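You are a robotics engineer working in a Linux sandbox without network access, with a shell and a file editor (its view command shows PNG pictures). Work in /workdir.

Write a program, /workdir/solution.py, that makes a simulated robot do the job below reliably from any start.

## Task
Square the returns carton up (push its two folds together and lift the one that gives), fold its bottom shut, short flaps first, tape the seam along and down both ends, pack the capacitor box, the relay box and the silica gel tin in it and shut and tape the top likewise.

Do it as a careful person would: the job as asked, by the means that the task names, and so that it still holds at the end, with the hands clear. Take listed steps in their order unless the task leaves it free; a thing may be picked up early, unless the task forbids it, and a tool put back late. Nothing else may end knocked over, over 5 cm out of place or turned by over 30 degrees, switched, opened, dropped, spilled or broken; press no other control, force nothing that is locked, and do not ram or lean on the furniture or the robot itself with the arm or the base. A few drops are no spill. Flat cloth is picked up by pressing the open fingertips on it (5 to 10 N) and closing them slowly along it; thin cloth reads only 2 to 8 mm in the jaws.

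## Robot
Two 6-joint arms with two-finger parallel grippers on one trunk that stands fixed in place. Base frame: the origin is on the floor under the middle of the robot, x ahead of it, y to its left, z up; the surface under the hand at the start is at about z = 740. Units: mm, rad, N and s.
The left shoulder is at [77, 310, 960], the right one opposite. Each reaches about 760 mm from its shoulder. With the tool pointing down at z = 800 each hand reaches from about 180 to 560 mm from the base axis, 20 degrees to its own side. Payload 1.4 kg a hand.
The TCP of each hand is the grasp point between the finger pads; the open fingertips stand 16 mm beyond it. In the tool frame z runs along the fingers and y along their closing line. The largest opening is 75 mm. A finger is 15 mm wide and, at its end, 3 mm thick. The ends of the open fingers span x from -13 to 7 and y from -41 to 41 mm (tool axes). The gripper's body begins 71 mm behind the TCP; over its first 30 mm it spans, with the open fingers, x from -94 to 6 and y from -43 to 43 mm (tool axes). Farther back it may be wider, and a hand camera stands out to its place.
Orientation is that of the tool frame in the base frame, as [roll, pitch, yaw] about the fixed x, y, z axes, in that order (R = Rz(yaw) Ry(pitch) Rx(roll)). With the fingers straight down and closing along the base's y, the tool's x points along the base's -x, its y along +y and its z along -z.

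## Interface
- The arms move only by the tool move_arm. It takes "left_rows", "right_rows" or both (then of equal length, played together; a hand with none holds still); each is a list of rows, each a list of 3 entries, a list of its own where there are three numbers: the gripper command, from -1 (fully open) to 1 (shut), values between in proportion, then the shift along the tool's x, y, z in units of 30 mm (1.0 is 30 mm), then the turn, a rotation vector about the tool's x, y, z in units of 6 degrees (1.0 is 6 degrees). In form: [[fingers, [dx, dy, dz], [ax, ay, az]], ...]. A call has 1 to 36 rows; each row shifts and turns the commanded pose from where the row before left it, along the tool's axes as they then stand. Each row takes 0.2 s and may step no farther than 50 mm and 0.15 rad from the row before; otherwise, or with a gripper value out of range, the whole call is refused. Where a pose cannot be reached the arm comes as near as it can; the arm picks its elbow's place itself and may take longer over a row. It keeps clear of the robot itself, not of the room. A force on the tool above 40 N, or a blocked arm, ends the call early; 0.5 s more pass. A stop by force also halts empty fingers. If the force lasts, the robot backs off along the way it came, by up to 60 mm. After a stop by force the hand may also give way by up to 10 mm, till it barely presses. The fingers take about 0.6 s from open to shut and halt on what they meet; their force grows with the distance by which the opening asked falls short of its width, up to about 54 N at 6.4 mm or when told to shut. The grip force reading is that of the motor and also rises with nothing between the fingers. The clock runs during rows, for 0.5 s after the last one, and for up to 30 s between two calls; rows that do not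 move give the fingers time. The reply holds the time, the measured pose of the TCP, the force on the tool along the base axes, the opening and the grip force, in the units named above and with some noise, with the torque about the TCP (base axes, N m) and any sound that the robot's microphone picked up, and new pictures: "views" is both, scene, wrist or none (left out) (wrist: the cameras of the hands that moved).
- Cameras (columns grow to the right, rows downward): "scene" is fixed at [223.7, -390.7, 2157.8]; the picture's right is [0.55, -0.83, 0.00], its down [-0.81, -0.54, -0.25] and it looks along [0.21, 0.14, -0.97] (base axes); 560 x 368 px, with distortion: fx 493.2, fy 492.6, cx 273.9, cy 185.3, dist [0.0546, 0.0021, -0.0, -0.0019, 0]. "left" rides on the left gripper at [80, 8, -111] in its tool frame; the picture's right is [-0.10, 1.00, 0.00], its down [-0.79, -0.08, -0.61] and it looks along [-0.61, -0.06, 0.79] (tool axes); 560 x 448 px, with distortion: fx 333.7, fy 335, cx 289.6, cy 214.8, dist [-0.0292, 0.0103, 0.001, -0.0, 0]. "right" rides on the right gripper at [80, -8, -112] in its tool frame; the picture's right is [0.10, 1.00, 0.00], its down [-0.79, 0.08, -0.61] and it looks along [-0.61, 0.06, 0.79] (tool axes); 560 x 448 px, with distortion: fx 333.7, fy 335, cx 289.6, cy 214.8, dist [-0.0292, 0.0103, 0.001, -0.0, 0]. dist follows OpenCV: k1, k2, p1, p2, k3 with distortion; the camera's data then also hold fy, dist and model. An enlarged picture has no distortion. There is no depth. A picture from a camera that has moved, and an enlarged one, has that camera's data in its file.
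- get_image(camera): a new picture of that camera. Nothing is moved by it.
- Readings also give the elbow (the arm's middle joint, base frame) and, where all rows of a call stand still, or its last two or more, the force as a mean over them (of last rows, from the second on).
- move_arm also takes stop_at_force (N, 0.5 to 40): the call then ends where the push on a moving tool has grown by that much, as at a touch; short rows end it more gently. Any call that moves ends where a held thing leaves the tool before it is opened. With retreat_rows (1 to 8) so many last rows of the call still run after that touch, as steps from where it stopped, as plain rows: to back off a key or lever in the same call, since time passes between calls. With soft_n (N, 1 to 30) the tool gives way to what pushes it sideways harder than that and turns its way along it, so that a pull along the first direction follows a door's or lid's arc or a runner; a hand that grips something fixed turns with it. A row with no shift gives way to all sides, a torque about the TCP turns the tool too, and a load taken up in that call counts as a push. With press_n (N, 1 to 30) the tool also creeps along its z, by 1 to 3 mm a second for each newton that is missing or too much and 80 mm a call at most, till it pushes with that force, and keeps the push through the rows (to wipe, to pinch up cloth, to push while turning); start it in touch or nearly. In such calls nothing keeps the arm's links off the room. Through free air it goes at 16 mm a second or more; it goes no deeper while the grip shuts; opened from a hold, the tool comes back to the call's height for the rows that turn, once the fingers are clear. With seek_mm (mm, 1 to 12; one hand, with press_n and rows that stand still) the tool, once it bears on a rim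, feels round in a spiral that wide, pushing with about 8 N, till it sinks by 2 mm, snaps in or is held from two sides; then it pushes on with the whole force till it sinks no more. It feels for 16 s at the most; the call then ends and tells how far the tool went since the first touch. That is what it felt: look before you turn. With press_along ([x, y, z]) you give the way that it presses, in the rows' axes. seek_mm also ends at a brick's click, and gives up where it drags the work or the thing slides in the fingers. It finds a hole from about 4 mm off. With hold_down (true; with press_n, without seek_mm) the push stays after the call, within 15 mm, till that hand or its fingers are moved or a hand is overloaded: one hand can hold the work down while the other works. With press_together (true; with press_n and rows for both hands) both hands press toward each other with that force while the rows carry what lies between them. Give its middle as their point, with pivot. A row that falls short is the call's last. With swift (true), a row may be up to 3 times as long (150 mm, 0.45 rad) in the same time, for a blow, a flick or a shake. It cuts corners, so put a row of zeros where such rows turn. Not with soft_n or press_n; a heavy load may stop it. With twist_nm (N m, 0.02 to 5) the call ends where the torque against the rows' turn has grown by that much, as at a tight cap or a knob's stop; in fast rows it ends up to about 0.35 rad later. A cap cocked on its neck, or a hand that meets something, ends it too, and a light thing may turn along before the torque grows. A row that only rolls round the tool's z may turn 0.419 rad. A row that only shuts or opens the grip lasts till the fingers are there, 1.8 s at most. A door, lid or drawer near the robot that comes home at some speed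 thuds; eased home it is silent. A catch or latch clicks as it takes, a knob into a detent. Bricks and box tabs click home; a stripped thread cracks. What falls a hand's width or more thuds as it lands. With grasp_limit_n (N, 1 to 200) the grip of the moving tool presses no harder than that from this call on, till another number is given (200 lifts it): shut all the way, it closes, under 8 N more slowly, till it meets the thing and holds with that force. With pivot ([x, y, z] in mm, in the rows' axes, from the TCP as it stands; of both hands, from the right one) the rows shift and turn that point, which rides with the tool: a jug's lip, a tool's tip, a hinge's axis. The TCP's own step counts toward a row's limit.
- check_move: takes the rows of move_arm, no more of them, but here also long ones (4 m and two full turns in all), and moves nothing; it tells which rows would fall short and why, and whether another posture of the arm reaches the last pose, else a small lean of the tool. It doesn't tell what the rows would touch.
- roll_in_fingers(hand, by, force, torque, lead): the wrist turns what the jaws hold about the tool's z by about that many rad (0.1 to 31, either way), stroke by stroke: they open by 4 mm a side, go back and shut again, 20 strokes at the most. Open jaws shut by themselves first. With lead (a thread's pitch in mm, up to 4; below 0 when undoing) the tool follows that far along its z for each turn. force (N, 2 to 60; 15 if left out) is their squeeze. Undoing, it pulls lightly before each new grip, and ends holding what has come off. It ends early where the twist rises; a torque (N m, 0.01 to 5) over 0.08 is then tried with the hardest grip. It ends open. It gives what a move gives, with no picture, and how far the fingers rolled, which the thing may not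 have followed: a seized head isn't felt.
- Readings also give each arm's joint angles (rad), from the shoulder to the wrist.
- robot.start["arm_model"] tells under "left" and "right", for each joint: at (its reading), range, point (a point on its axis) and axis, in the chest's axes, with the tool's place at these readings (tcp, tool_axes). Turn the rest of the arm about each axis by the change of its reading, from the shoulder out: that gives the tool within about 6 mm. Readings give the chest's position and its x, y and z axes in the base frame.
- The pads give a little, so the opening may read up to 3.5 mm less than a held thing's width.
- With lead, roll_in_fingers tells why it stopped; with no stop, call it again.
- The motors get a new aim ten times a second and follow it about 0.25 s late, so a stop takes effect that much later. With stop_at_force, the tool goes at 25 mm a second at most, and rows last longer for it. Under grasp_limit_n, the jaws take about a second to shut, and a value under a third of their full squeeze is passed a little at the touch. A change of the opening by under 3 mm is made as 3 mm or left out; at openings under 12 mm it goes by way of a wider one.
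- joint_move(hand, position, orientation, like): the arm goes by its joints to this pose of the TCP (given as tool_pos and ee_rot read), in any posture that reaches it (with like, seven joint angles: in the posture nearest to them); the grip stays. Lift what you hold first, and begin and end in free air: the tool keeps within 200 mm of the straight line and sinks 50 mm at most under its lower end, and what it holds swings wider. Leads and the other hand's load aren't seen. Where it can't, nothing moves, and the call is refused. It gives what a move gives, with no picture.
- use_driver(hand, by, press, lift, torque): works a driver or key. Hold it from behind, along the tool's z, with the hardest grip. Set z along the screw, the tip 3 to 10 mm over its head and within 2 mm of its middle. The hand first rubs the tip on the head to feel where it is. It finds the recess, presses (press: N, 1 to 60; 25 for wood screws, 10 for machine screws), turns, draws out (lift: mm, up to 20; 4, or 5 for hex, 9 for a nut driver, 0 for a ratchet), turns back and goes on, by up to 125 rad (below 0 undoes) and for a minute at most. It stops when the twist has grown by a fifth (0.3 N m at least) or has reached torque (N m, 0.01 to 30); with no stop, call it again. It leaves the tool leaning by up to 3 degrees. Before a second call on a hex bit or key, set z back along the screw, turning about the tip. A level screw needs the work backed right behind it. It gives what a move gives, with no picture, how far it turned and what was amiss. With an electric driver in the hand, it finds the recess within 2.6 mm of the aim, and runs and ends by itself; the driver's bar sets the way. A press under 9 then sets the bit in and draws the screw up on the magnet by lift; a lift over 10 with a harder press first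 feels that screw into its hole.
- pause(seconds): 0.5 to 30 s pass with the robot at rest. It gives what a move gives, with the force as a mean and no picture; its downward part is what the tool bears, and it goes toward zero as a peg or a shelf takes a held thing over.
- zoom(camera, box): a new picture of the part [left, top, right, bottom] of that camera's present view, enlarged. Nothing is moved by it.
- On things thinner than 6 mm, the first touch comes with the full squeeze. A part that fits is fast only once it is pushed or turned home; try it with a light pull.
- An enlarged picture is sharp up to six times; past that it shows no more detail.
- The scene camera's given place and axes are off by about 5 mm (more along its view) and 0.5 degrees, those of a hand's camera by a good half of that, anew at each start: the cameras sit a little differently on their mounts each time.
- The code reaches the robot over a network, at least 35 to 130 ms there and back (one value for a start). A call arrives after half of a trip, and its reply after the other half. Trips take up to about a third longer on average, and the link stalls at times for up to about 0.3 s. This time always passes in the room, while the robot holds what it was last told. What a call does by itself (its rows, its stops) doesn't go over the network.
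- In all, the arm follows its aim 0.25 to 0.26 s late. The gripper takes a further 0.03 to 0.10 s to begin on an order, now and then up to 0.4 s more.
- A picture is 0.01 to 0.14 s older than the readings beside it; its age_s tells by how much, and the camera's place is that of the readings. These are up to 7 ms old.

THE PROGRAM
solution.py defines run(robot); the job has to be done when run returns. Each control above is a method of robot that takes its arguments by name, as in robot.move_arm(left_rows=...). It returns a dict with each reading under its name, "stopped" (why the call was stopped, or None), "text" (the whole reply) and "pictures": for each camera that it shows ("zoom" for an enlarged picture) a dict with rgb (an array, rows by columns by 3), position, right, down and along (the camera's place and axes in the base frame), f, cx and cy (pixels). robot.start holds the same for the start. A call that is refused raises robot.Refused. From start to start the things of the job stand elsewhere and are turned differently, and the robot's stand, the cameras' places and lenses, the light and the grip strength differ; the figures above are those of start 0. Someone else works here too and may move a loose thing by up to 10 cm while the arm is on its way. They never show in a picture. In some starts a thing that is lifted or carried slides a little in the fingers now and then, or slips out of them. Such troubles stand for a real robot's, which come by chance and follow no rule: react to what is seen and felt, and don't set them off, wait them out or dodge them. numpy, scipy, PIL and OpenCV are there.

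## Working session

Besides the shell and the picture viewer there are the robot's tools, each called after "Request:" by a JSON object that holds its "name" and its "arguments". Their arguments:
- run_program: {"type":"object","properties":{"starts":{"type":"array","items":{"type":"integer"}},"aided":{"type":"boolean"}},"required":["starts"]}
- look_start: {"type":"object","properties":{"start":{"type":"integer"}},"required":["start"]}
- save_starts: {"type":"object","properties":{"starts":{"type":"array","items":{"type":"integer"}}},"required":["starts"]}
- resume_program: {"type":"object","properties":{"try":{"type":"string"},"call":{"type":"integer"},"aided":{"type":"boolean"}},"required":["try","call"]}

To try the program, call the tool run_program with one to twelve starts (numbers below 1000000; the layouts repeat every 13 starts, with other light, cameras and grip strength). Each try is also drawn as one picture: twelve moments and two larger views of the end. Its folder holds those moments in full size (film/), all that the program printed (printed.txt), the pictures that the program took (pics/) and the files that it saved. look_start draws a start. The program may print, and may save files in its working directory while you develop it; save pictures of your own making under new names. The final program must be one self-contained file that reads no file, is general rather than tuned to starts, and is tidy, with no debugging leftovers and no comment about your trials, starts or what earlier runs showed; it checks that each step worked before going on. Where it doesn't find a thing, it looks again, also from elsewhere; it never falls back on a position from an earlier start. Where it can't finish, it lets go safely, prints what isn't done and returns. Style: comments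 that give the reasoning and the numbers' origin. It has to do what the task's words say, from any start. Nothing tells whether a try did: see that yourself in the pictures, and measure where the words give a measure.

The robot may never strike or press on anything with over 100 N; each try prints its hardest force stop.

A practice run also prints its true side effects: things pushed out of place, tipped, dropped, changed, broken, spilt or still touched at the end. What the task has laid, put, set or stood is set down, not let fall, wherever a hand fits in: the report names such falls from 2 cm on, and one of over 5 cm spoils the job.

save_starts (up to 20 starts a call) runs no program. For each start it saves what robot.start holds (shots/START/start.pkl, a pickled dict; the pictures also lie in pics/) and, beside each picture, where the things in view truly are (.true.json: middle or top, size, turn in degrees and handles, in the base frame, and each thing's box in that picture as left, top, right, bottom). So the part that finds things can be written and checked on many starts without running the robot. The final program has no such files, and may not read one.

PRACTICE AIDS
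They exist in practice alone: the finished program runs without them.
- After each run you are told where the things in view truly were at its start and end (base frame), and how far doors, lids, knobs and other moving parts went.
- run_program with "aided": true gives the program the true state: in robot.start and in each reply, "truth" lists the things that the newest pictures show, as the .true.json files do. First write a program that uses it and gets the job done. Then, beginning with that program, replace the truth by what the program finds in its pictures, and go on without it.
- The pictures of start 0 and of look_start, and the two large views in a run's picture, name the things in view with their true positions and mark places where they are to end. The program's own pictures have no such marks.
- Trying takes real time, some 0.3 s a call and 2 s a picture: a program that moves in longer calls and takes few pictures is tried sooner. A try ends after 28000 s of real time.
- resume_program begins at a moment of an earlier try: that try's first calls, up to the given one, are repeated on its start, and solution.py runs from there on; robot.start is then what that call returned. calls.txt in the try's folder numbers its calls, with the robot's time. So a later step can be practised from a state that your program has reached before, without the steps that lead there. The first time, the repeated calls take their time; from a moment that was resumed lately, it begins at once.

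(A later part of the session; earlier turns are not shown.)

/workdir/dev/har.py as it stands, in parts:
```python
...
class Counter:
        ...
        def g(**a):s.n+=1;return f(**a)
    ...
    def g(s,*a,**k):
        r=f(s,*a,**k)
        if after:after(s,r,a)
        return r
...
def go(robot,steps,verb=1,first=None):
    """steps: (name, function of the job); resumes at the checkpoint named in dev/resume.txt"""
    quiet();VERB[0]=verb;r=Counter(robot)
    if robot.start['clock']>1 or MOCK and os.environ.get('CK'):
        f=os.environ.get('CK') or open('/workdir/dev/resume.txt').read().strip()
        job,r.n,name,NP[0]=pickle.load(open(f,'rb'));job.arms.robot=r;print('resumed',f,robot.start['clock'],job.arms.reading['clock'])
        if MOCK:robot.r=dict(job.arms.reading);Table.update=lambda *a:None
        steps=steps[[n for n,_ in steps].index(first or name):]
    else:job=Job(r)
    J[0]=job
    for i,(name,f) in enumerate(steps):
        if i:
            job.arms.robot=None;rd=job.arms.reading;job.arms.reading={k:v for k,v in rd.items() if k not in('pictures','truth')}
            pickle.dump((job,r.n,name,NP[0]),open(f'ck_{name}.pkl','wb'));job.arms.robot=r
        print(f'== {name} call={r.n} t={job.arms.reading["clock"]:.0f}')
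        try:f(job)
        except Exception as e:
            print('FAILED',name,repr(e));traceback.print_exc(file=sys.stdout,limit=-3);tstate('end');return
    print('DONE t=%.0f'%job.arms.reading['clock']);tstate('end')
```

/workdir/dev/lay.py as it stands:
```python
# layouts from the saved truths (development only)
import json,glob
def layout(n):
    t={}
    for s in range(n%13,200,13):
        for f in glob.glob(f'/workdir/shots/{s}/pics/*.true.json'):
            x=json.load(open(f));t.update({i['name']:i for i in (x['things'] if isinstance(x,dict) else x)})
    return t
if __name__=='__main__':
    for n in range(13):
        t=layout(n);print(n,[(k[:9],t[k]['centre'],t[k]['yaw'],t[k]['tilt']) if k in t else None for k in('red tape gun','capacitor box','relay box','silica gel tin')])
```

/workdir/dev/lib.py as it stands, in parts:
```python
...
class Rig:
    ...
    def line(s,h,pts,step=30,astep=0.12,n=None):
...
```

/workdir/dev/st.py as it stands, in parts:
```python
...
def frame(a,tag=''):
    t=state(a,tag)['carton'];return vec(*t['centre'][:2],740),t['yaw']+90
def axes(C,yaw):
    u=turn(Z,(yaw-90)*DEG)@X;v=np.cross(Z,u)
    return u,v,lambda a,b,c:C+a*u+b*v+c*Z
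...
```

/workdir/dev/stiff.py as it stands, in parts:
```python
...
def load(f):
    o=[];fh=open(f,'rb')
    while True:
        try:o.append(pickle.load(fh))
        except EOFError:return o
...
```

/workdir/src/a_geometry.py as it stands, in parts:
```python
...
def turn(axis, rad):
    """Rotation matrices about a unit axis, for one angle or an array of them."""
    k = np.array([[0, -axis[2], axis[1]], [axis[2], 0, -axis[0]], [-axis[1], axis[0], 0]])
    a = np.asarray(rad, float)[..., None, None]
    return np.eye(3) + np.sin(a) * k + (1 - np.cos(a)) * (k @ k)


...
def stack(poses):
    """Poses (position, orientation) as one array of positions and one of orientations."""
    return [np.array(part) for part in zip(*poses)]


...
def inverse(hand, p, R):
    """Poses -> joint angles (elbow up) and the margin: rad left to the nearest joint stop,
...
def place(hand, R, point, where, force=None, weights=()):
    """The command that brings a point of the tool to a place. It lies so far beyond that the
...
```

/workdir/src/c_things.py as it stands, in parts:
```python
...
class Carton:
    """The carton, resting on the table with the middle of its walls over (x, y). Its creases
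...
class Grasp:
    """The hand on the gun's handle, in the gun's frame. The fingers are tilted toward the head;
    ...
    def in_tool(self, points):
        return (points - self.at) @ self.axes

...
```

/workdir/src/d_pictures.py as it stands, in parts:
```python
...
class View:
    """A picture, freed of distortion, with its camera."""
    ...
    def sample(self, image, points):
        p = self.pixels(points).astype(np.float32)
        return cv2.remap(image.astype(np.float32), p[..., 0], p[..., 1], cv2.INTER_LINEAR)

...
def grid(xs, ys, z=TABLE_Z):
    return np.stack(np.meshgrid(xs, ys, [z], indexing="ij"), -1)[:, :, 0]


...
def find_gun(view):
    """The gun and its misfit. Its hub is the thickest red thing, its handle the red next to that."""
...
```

View /tmp/a.png

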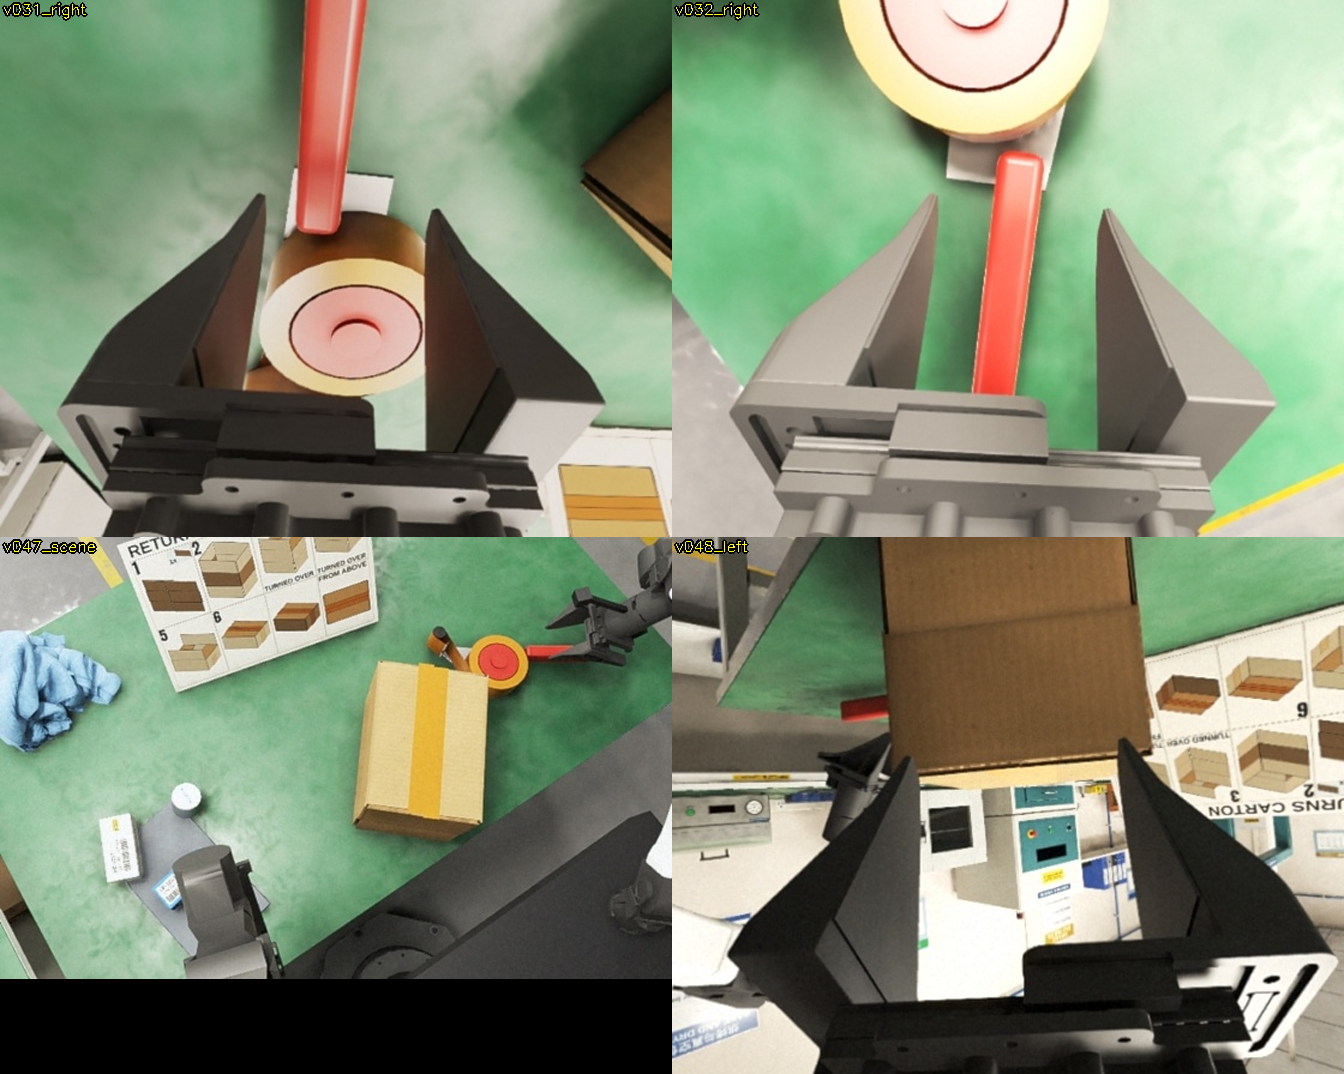

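```bash
cd /workdir; export OMP_NUM_THREADS=1; cat > /tmp/fm.py <<'E'
import sys;sys.path.insert(0,'/workdir/dev')
from har import *
ims=[]
for s,G in((6,(496,-468,-12)),(14,(379,-546,-14))):
  for n in('gun','wgun'):
    v=View(pickle.load(open(glob.glob(f'/workdir/runs/051_start{s}/v*_{n}.pkl')[0],'rb'))[0]);g=find_gun(View(pickle.load(open(glob.glob(f'/workdir/runs/051_start{s}/v*_{n}.pkl')[0],'rb'))[0]))[0] or Gun(*G)
    P=g.centre+grid(np.arange(20,190,.5),np.arange(-110,70,.5),25)@g.axes.T
    im=v.sample(v.rgb,P).astype(np.uint8)[:,:,::-1].transpose(1,0,2)[::-1].copy()
    for x in range(40,190,20):cv2.line(im,((x-20)*2,0),((x-20)*2,8),(255,255,255));cv2.putText(im,str(x),((x-20)*2-10,20),0,.35,(255,255,255))
    for y in range(-100,70,20):cv2.line(im,(0,(70-y)*2),(8,(70-y)*2),(255,255,255));cv2.putText(im,str(y),(10,(70-y)*2+4),0,.35,(255,255,255))
    ims.append(im)
cv2.imwrite('/tmp/a.png',np.hstack(ims))
E
python3 /tmp/fm.py
```

```text
   fit v001_fit G(502,-470,y-12) 0.130
   fit v002_fit G(508,-482,y-13) 0.094
   fit v003_fit G(383,-540,y-13) 0.066
   fit v004_fit G(383,-540,y-11) 0.088
```

View /tmp/a.png

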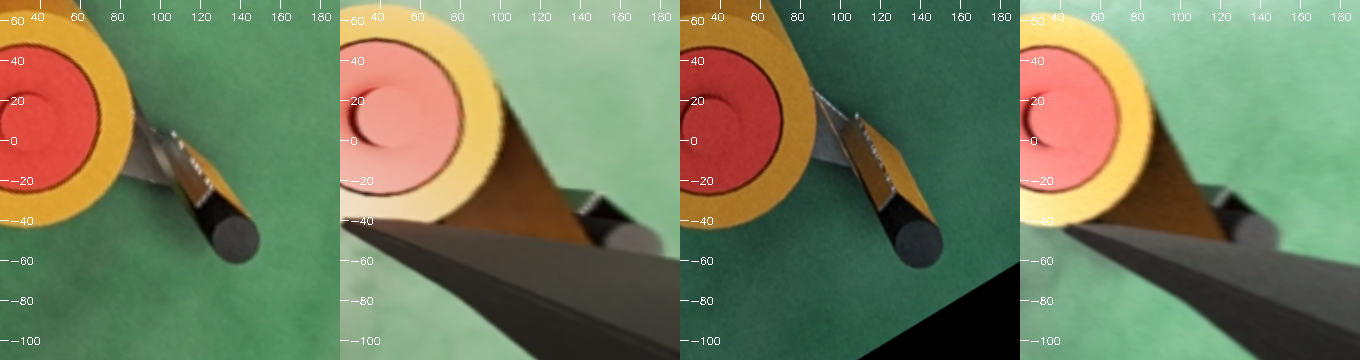

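```bash
cd /workdir; export OMP_NUM_THREADS=1 OPENBLAS_NUM_THREADS=1; cat > /tmp/fm.py <<'E'
import sys;sys.path.insert(0,'/workdir/dev')
from har import *
job=pickle.load(open('/workdir/runs/060_start6/ck_tape.pkl','rb'))[0];a=job.arms
def test(c,G,ST):
    rp=G.in_tool(Gun.ROLLER);W=[(G.in_tool(vec(15,-8,0)),4),(vec(-44,0,-70),4)]
    def roller(u,h,psi,push=0,press=0):
        R=c.frame@turn(Y,-psi*DEG)@np.c_[-Z,X,-Y]@G.axes
        return place('right',R,rp,c.at(u,0,c.top()+h),-push*c.u-press*Z,W)
    q,m=inverse('right',*stack(roller(*s) for s in ST));return ' '.join('%3.0f'%(100*x) for x in m)
ST=[(170,30,-8),(170,-60,-8),(134,-60,-8,5),(134,10,-8,5),(170,-60,-15),(134,-60,-15,5),(-175,5,50),(-175,-20,50),(-134,-8,50,-5),(-134,-65,50,-5),(-235,-40,45)]
for fl in(OPEN,SHUT):
 for x,y,yaw in((455,-185,44),(430,-160,44),(440,-200,36),(440,-200,52),(440,-260,44),(480,-160,44)):
    print(fl[0],x,y,yaw,test(Carton(x,y,yaw,flaps=SHUT,under=fl),Grasp(25,1),ST))
E
python3 /tmp/fm.py
```

```text
0 455 -185 44  -4   2  17  -4  -4   3  50  50  52  52  45
0 430 -160 44  -4  17  31   8   3  18  42  42  42  42  39
0 440 -200 36  -4  22  35  13   9  23  40  40  40  40  37
0 440 -200 52  -4  -4   3  -4  -4  -4  50  50  56  49  43
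0 440 -260 44  -4  -4   5  -4  -4  -4  47  47  52  47  40
0 480 -160 44  -4  -3  11  -4  -4  -1  56  56  58  58  51
90 455 -185 44   1  22  37  21   6  22  50  50  52  52  45
90 430 -160 44  15  37  48  35  22  38  42  42  42  42  39
90 440 -200 36  20  42  50  39  27  41  40  40  40  40  37
90 440 -200 52  -4   6  23   7  -4   6  50  47  41  26  43
90 440 -260 44  -4   8  25   8  -4   7  47  46  39  24  40
90 480 -160 44  -4  16  31  15   1  17  56  56  58  58  51
```

```bash
cd /workdir; ls; ls src dev; wc -l src/*.py; cat solution.py
```

```text
dev
pics
runs
shots
solution.py
src
start0
v001_fit.jpg
v001_fit.pkl
v002_fit.jpg
v002_fit.pkl
v003_fit.jpg
v003_fit.pkl
v004_fit.jpg
v004_fit.pkl
dev:
__pycache__
ck.py
dbg.py
geo.py
gn.py
har.py
kin.py
lay.py
lib.py
mock.py
mont.py
o.sh
resume.txt
show.sh
sq.py
st.py
steps.py
stiff.py
tp.py
trace.py
up.py
var

src:
a_geometry.py
b_motion.py
c_things.py
d_pictures.py
e_eyes.py
f_job.py
  174 src/a_geometry.py
  188 src/b_motion.py
  179 src/c_things.py
  277 src/d_pictures.py
  142 src/e_eyes.py
  468 src/f_job.py
 1428 total
import sys; sys.path.insert(0,'/workdir/dev')
from har import *
def rep(j): pass
def roll(self):
    arms,c=self.arms,self.carton
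    rp=TAPING.in_tool(Gun.ROLLER);off=vec(0,0,0)
    W=[(TAPING.in_tool(vec(15,-8,0)),4),(vec(-44,0,-70),4)]
    def roller(u,h,psi,push=0,press=0):
        R=c.frame@turn(Y,-psi*DEG)@np.c_[-Z,X,-Y]@TAPING.axes
        return place('right',R,rp,c.at(*(vec(u,0,c.top()+h)+off)),-push*c.u-press*Z,W)
    def loc():return (arms.point('right',rp)-c.at(0,0,c.top()))@c.frame
    def go(*st,snap=(),step=6):
        arms.move(*[{'right':roller(*s)} for s in st],step=step,settle=2)
        p,R=arms.pose('right');G=R@TAPING.axes.T;ctr=p-G@TAPING.at
        print('    ',st[-1],'roller',loc().round(),'gunctr',((ctr-c.at(0,0,c.top()))@c.frame).round());tstate()
        for s in snap:SNAP(self,s,[HeldGun(ctr,G)] if s=='scene' else [],[arms.point('right',rp)])
    arms.travel({'right':roller(150,45,8)},self.table.tall+c.boxes())
    go((150,45,8));off+=vec(150,0,45)-loc();go((150,45,8),snap=('left','scene'))
    go((178,20,8),(178,-58,8));off+=vec(178,0,-58)-loc()
    go((140,-58,8),(134,-58,8,5),snap=('left',))
    go((134,-30,8,5));go((134,-5,8,4));go((130,8,8,2),(115,22,8),snap=('left',))
    go((112,12,8,0,7),snap=('left',))
    go((10,12,10,0,8),snap=('left','scene'))
    def far(h,f=0):return tip('left',down(c.yaw-90,38,-30),c.at(-85,66,c.top()+h),-f*Z)
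    arms.move({'left':arms.shifted('left',35*Z)},step=8);tstate();SNAP(self)
    arms.fingers({'left':1})
    arms.move({'left':far(45)},{'left':far(10,5)},{'left':far(0,13)},step=8,settle=2);tstate()
    go((-50,12,30,0,8),snap=('left',));go((-112,12,55,0,8),snap=('left','scene'))
    go((-135,10,55,0,3),(-150,0,55),(-140,-14,55),(-134,-14,55,-5),snap=('left',))
    go((-134,-62,55,-5),snap=('scene',));go((-170,-55,50),(-225,-30,45),step=12)
    go((-225,60,45),step=15);arms.move({'left':far(60)},step=10)
    arms.travel({'right':self.gun.pose(TAPING,25)},self.table.tall+c.boxes());self.put_gun(self.gun,TAPING)
    self.look();SNAP(self)
    arms.travel({'left':tip('left',down(c.yaw-90,50),c.at(-240,0,c.top()+10))},self.boxes(),{'left':-1});SNAP(self,'left')
def run(robot):
    WATCH.update(['tape','put_gun'])
    go(robot,[('tape',Job.tape),('roll',roll),('flip',rep)])
```

```bash
cd /workdir; cat src/a_geometry.py src/b_motion.py
```

```text
import itertools
import re

import cv2
import numpy as np
from scipy.optimize import least_squares, minimize
from scipy.spatial.transform import Rotation

# ----------------------------------------------------------------------------- geometry
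# Lengths are in mm, forces in N. Joint angles are in rad, all other angles in degrees.
X, Y, Z = np.eye(3)
DEG = np.pi / 180
HANDS = ("left", "right")
SIDE = {"left": 1, "right": -1}
OTHER = {"left": "right", "right": "left"}
TABLE_Z = 740.0


def vec(*a):
    return np.array(a, float)


def unit(v):
    return v / np.linalg.norm(v)


def turn(axis, rad):
    """Rotation matrices about a unit axis, for one angle or an array of them."""
    k = np.array([[0, -axis[2], axis[1]], [axis[2], 0, -axis[0]], [-axis[1], axis[0], 0]])
    a = np.asarray(rad, float)[..., None, None]
    return np.eye(3) + np.sin(a) * k + (1 - np.cos(a)) * (k @ k)


def rotvec(R):
    return Rotation.from_matrix(R).as_rotvec()


def wrap(degrees, period=360):
    return (degrees + period / 2) % period - period / 2


def stack(poses):
    """Poses (position, orientation) as one array of positions and one of orientations."""
    return [np.array(part) for part in zip(*poses)]


def down(heading=0.0, lean=0.0, side=0.0, roll=0.0):
    """Tool orientation. From straight down, the fingertips lean ahead along the heading and
    then to its left (side); roll turns the hand about its fingers."""
    straight = np.diag([-1.0, 1.0, -1.0])
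    return turn(Z, heading * DEG) @ turn(X, side * DEG) @ turn(Y, -lean * DEG) @ straight @ turn(Z, roll * DEG)


# ----------------------------------------------------------------------------- the arms
# Link lengths and joint ranges are those of robot.start["arm_model"], written as a base
# yaw, three pitch joints, a wrist yaw and a wrist roll.
UPPER, FORE, WRIST = 264.0, vec(245, 0, 60), 74.0
FLANGE_TO_TCP = vec(44, 0, 166.3)
TOOL_AHEAD = np.array([[0, 0, 1], [0, 1, 0], [-1, 0, 0]], float)
LOW = vec(-2.58, -1.536, 0.035, -1.536, -1.536, -2.059)
HIGH = vec(2.58, 2.059, 3.054, 1.536, 1.536, 2.059)
# Joint stiffness in N m/rad, from the lag of the tool behind its command under known pushes.
STIFFNESS = vec(280, 350, 350, 30, 11.5, 9)
FINGERTIP = vec(-3, 0, 16)


def shoulder(hand):
    return vec(60, 300 * SIDE[hand], 960)


def forward(hand, q):
    """Joint angles (..., 6) -> TCP, tool axes, a point on each joint's axis, those axes."""
    R1 = turn(Z, q[..., 0])
    p2 = shoulder(hand) + R1 @ vec(20, 0, 0)
    R2 = R1 @ turn(Y, q[..., 1])
    p3 = p2 + R2 @ (UPPER * Z)
    R3 = R2 @ turn(Y, q[..., 2] - np.pi / 2)
    p4 = p3 + R3 @ FORE
    R4 = R3 @ turn(Y, q[..., 3])
    p5 = p4 + R4 @ (WRIST * X)
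    R5 = R4 @ turn(Z, q[..., 4])
    R = R5 @ turn(X, q[..., 5]) @ TOOL_AHEAD
    points = [shoulder(hand), p2, p3, p4, p5, p5]
    return p5 + R @ FLANGE_TO_TCP, R, points, [Z, R1 @ Y, R1 @ Y, R1 @ Y, R4 @ Z, R5 @ X]


def inverse(hand, p, R):
    """Poses -> joint angles (elbow up) and the margin: rad left to the nearest joint stop,
    or the spare reach in units of 200 mm. Below 0 the pose is out of reach."""
    w = p - R @ FLANGE_TO_TCP - shoulder(hand)
    base = np.arctan2(w[..., 1], w[..., 0])
    M = turn(Z, -base) @ R @ TOOL_AHEAD.T
    pitch = np.arctan2(-M[..., 2, 0], M[..., 0, 0])
    yaw = np.arcsin(np.clip(M[..., 1, 0], -1, 1))
    roll = np.arctan2(-M[..., 1, 2], M[..., 1, 1])
    x = np.hypot(w[..., 0], w[..., 1]) - WRIST * np.cos(pitch) - 20
    z = w[..., 2] + WRIST * np.sin(pitch)
    reach, fore = np.hypot(x, z), np.linalg.norm(FORE)
    bend = np.arccos(np.clip((reach ** 2 - UPPER ** 2 - fore ** 2) / (2 * UPPER * fore), -1, 1))
    lift = np.arctan2(x, z) - np.arctan2(fore * np.sin(bend), UPPER + fore * np.cos(bend))
    elbow = bend + np.arctan2(FORE[2], FORE[0])
    q = np.stack([base, lift, elbow, wrap(pitch - lift - elbow + np.pi / 2, 2 * np.pi), yaw, roll], -1)
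    return q, np.minimum(np.minimum(q - LOW, HIGH - q).min(-1), (UPPER + fore - 8 - reach) / 200)


def place(hand, R, point, where, force=None, weights=()):
    """The command that brings a point of the tool to a place. It lies so far beyond that the
    soft joints push with `force` there and bear the weights ((tool point, N), ...)."""
    p = where - R @ point
    loads = [(p + R @ at, newtons * Z) for at, newtons in weights] + ([] if force is None else [(where, force)])
    if not loads:
        return p, R
    q = inverse(hand, p, R)[0]
    points, axes = forward(hand, q)[2:]
    torque = sum((np.cross(axes, (at - np.array(points)) / 1000) @ f for at, f in loads))
    return forward(hand, q + torque / STIFFNESS)[:2]


def tip(hand, R, where, force=None):
    return place(hand, R, FINGERTIP, where, force)


# ----------------------------------------------------------------------------- clearances
# The hand as balls (x, y, z, radius in the tool frame), from its given spans and from how
# its fingers and camera look in the pictures. The first four of a finger are its tip.
FINGER_BALLS = vec([-7, 1.5, 12, 4], [2, 1.5, 12, 4], [-14, 3, -6, 6], [0, 3, -6, 6], [-26, 5, -28, 8],
                   [-3, 7, -28, 9], [-50, 9, -50, 10], [-25, 10, -52, 13], [-5, 11, -52, 13], [-80, 10, -62, 12])
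BODY_BALLS = vec(*[[x, y, -78, 14] for x in (-80, -44, -8) for y in (-32, 0, 32)],
                 *[[-44, 0, z, 31] for z in (-105, -135, -165)],
                 [-80, 0, -100, 18], [15, 0, -120, 9], [45, 0, -120, 9])
FINGERTIP_BALLS = [0, 1, 2, 3, 10, 11, 12, 13]
# (from joint, to joint, share of the way, radius) along wrist, forearm and upper arm
LINK_BALLS = ([(4, 3, t, 37) for t in (0.5, 1)] + [(3, 2, t, 38) for t in (0.2, 0.4, 0.6, 0.8)]
              + [(3, 2, 1, 48)] + [(2, 1, t, 44) for t in (0.3, 0.6, 0.9)])


def hand_balls(hand, grip):
    finger = FINGER_BALLS + vec(0, 18.75 * (1 - grip), 0, 0)
    return np.vstack([finger, finger * vec(1, -1, 1, 1), BODY_BALLS, [84, 8 * SIDE[hand], -117, 22]])


def arm_balls(hand, q, tool_balls):
    """Centres (..., n, 3) and radii of the balls that stand for an arm with its hand."""
    p, R, joints, axes = forward(hand, q)
    tool = p[..., None, :] + tool_balls[:, :3] @ np.swapaxes(R, -1, -2)
    links = [joints[a] + (joints[b] - joints[a]) * t for a, b, t, _ in LINK_BALLS]
    motor = [joints[4] + axes[4] * out for out in (35, 62)]  # the wrist's yaw motor stands out by 90 mm
    radii = np.r_[tool_balls[:, 3], [r for *_, r in LINK_BALLS], 33, 33]
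    return np.concatenate([tool, np.stack(links + motor, -2)], -2), radii


def box(centre, size, R=np.eye(3)):
    return np.array(centre, float), np.array(size, float) / 2, R


def box_gaps(balls, boxes):
    """For each ball, its distance from the nearest box (below 0: how deep it is inside)."""
    centres, radii = balls
    gaps = np.full(centres.shape[:-1], 1e3)
    for centre, half, R in boxes:
        d = np.abs((centres - centre) @ R) - half
        gaps = np.minimum(gaps, np.linalg.norm(np.maximum(d, 0), axis=-1) + np.minimum(d.max(-1), 0))
    return gaps - radii


def ball_gap(a, b):
    d = np.linalg.norm(a[0][..., :, None, :] - b[0][..., None, :, :], axis=-1)
    return (d - a[1][:, None] - b[1]).min((-1, -2))


# The table; the robot's crossbar, as far out as check_move refuses the hand's camera; its mast;
# and the next table to the left, on which a heat sealer stands with its arm raised.
FIXED = [box((500, 0, TABLE_Z - 100), (3000, 3000, 200)), box((48, 0, 755), (236, 860, 210)),
         box((-35, 0, 1300), (70, 70, 900)), box((720, 990, TABLE_Z), (1000, 1000, 500))]


# ----------------------------------------------------------------------------- motion
class Trouble(Exception):
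    """A step did not work out."""


class Arms:
    """Moves the two arms, and keeps track of the commanded poses that rows start from."""

    def __init__(self, robot):
        self.robot = robot
        self.reading = robot.start
        self.command = {h: self.pose(h) for h in HANDS}
        self.grip = {h: float(np.clip(1 - self.width(h) / 37.5, -1, 1)) for h in HANDS}
        self.load = {h: np.zeros((0, 4)) for h in HANDS}  # balls of what a hand carries
        self.sounds = []
        self.random = np.random.default_rng(0)

    def pose(self, hand):
        R = Rotation.from_euler("xyz", self.reading[hand + "_ee_rot"]).as_matrix()
        return vec(*self.reading[hand + "_tool_pos"]), R

    def point(self, hand, point=FINGERTIP):
        p, R = self.pose(hand)
        return p + R @ point

    def force(self, hand):
        return vec(*self.reading[hand + "_wrist_force"])

    def width(self, hand):
        return self.reading[hand + "_grip_width"]

    def joints(self, hand):
        return inverse(hand, *self.command[hand])[0]

    def balls(self, hand, q=None, grip=None):
        tool = np.vstack([hand_balls(hand, self.grip[hand] if grip is None else grip), self.load[hand]])
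        return arm_balls(hand, self.joints(hand) if q is None else q, tool)

    def play(self, paths, settle=1, **options):
        """Runs paths (hand: one pose a row) together. Returns whether they ran to their end."""
        count = max(len(path) for path in paths.values()) + settle
        paths = {h: list(path) + [path[-1]] * (count - len(path)) for h, path in paths.items()}
        for first in range(0, count, 36):
            rows = {}
            for hand, path in paths.items():
                rows[hand + "_rows"] = []
                for p, R in path[first:first + 36]:
                    p0, R0 = self.command[hand]
                    rows[hand + "_rows"].append([self.grip[hand], (R0.T @ (p - p0) / 30).tolist(),
                                                 (rotvec(R0.T @ R) / (6 * DEG)).tolist()])
                    self.command[hand] = p, R
            self.reading = self.robot.move_arm(**rows, **options)
            self.sounds += re.findall("rip|snap|thud", str(self.reading.get("heard")))
            if self.reading["stopped"] or "out of reach" in self.reading["text"]:
                for hand in paths:
                    self.command[hand] = self.pose(hand)
                return False
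        return True

    def move(self, *stations, step=20.0, swing=0.1, settle=1, **options):
        """Straight lines through stations ({hand: pose}); the hands reach each one together.
        step (mm) and swing (rad) are the most that a row of 0.2 s covers."""
        paths = {h: [self.command[h]] for h in stations[0]}
        for station in stations:
            legs = {h: (p - paths[h][-1][0], rotvec(paths[h][-1][1].T @ R)) for h, (p, R) in station.items()}
            n = int(max(max(np.linalg.norm(d) / step, np.linalg.norm(w) / swing) for d, w in legs.values())) + 1
            for hand, (d, w) in legs.items():
                p, R = paths[hand][-1]
                paths[hand] += [(p + d * i / n, R @ Rotation.from_rotvec(w * i / n).as_matrix())
                                for i in range(1, n + 1)]
        return self.play({h: path[1:] for h, path in paths.items()}, settle, **options)

    def wait(self, seconds):
        self.reading = self.robot.pause(seconds=seconds)

    def shifted(self, hand, by):
        p, R = self.command[hand]
        return p + by, R

    def fingers(self, grips, rows=3, **options):
        self.grip.update(grips)
        self.play({h: [self.command[h]] for h in grips}, rows - 1, **options)

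    def land(self, hand, drop=50, force=6):
        """Lowers a hand until it meets something, and gives its fingertips' height as it is read."""
        self.move({hand: self.shifted(hand, -drop * Z)}, step=2.5, stop_at_force=force)
        return self.point(hand)[2]

    def room(self, hand, p, R, boxes, grip=None, other=None):
        """How comfortable poses are, in mm: the least of the clearance (the fingertips, which
        are to touch things, aside) and the reach margin, with 0.01 rad counted as 1 mm."""
        q, spare = inverse(hand, p, R)
        room, within = 100 * spare, spare > 0
        if within.any():
            balls = self.balls(hand, q[within], grip)
            gaps = np.delete(box_gaps(balls, boxes + FIXED), FINGERTIP_BALLS, -1).min(-1)
            room[within] = np.minimum(room[within], gaps if other is None else np.minimum(gaps, ball_gap(balls, other) - 10))
        return room

    def least_room(self, hand, poses, boxes, grip=None, other=None):
        return self.room(hand, *stack(poses), boxes, grip, other).min()

    def easiest(self, hand, options, poses, boxes, grip=None, enough=10.0):
        """The first of the options whose poses leave enough room, or else the one that leaves most."""
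        return max(options, key=lambda option: min(enough, self.least_room(hand, poses(option), boxes, grip)))

    def route(self, hand, goal, boxes, margin):
        """Joint angles of a way to `goal` that keeps clear of the boxes and the other arm:
        direct if it can be, else by a two-tree random search, then shortened."""
        start, other = self.joints(hand), self.balls(OTHER[hand])

        def clearance(q):
            balls = self.balls(hand, q)
            return np.minimum(box_gaps(balls, boxes + FIXED).min(-1), ball_gap(balls, other) - 10)

        ends = [(forward(hand, q)[0], clearance(q) - 2) for q in (start, goal)]

        def free(a, b):
            q = np.linspace(a, b, 2 + int(np.abs(b - a).max() / 0.035))
            p = forward(hand, q)[0]
            # Near its ends the way may be as tight as those ends are.
            need = np.min([c + 0.2 * np.linalg.norm(p - e, axis=1) for e, c in ends], 0)
            return bool((clearance(q) >= np.minimum(need, margin)).all())

        trees = [[(start, None)], [(goal, None)]]
        way = [start, goal] if free(start, goal) else None
        for trial in range(1500):
            if way:
                break
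            tree, far = trees[trial % 2], trees[1 - trial % 2]
            middle = start + (goal - start) * self.random.random()
            aim = np.clip(middle + self.random.normal(size=6) * vec(0.3, 0.4, 0.5, 0.6, 0.5, 0.5) * (1 + trial / 500),
                          LOW + 0.1, HIGH - vec(0.1, 0.1, 0.5, 0.1, 0.2, 0.1))
            aim[2], aim[4] = max(aim[2], 0.45), max(aim[4], -1.33)
            near = min(tree, key=lambda node: np.abs(node[0] - aim).sum())
            aim = near[0] + (aim - near[0]) * min(1.0, self.random.uniform(0.1, 0.7) / np.abs(aim - near[0]).max())
            if not free(near[0], aim):
                continue
            tree.append((aim, near))
            meet = min(far, key=lambda node: np.abs(node[0] - aim).sum())
            if free(aim, meet[0]):
                halves = []
                for node in (tree[-1], meet):
                    halves.append([])
                    while node:
                        halves[-1].append(node[0])
                        node = node[1]
                way = (halves[0][::-1] + halves[1])[::-1 if trial % 2 else 1]
        if not way:
            raise Trouble("no clear way for the %s arm" % hand)
        for _ in range(30 if len(way) > 2 else 0):
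            i, j = sorted(self.random.choice(len(way) - 1, 2, replace=False))
            a = way[i] + (way[i + 1] - way[i]) * self.random.random()
            b = way[j] + (way[j + 1] - way[j]) * self.random.random()
            if free(a, b):
                way = way[:i + 1] + [a, b] + way[j + 1:]
        return way

    def travel(self, goals, boxes, grips=None, margin=22.0, step=42.0):
        """Takes hands through free air to their goal poses, one after the other, or together
        where their ways allow it. The grips change before the hands set off."""
        start, ways = dict(self.command), {}
        wait = 2 * any(self.grip[hand] != grip for hand, grip in (grips or {}).items())
        self.grip.update(grips or {})
        # A hand whose goal is still taken up by the other arm goes second.
        for hand in sorted(goals, key=lambda h: -ball_gap(self.balls(h, inverse(h, *goals[h])[0]), self.balls(OTHER[h]))):
            p, R = goals[hand]
            q, spare = inverse(hand, p, R)
            if spare < 0:
                raise Trouble("a pose is out of the %s arm's reach" % hand)
            way = self.route(hand, q, boxes, margin)
            fine = np.vstack([np.linspace(a, b, 2 + int(np.abs(b - a).max() / 0.004)) for a, b in zip(way, way[1:])])
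            ps, Rs = forward(hand, fine)[:2]
            length = np.maximum(np.linalg.norm(np.diff(ps, axis=0), axis=1) / step,
                                np.linalg.norm(rotvec(np.swapaxes(Rs[:-1], 1, 2) @ Rs[1:]), axis=1) / 0.125)
            length = np.r_[0, np.cumsum(length)]
            marks = np.linspace(0, length[-1], 2 + int(length[-1]))[1:]
            ways[hand] = np.vstack([fine[[0] * wait], fine[np.searchsorted(length, marks[:-1])], q])
            self.command[hand] = p, R
        self.command = start
        count = max(len(q) for q in ways.values())
        both = [self.balls(h, q[np.minimum(np.arange(count), len(q) - 1)]) for h, q in ways.items()]
        together = len(both) == 2 and ball_gap(*both).min() > 40
        for group in [list(ways)] if together else [[h] for h in ways]:
            if not self.play({h: list(zip(*forward(h, ways[h])[:2])) for h in group}):
                raise Trouble("an arm was stopped on its way")
```

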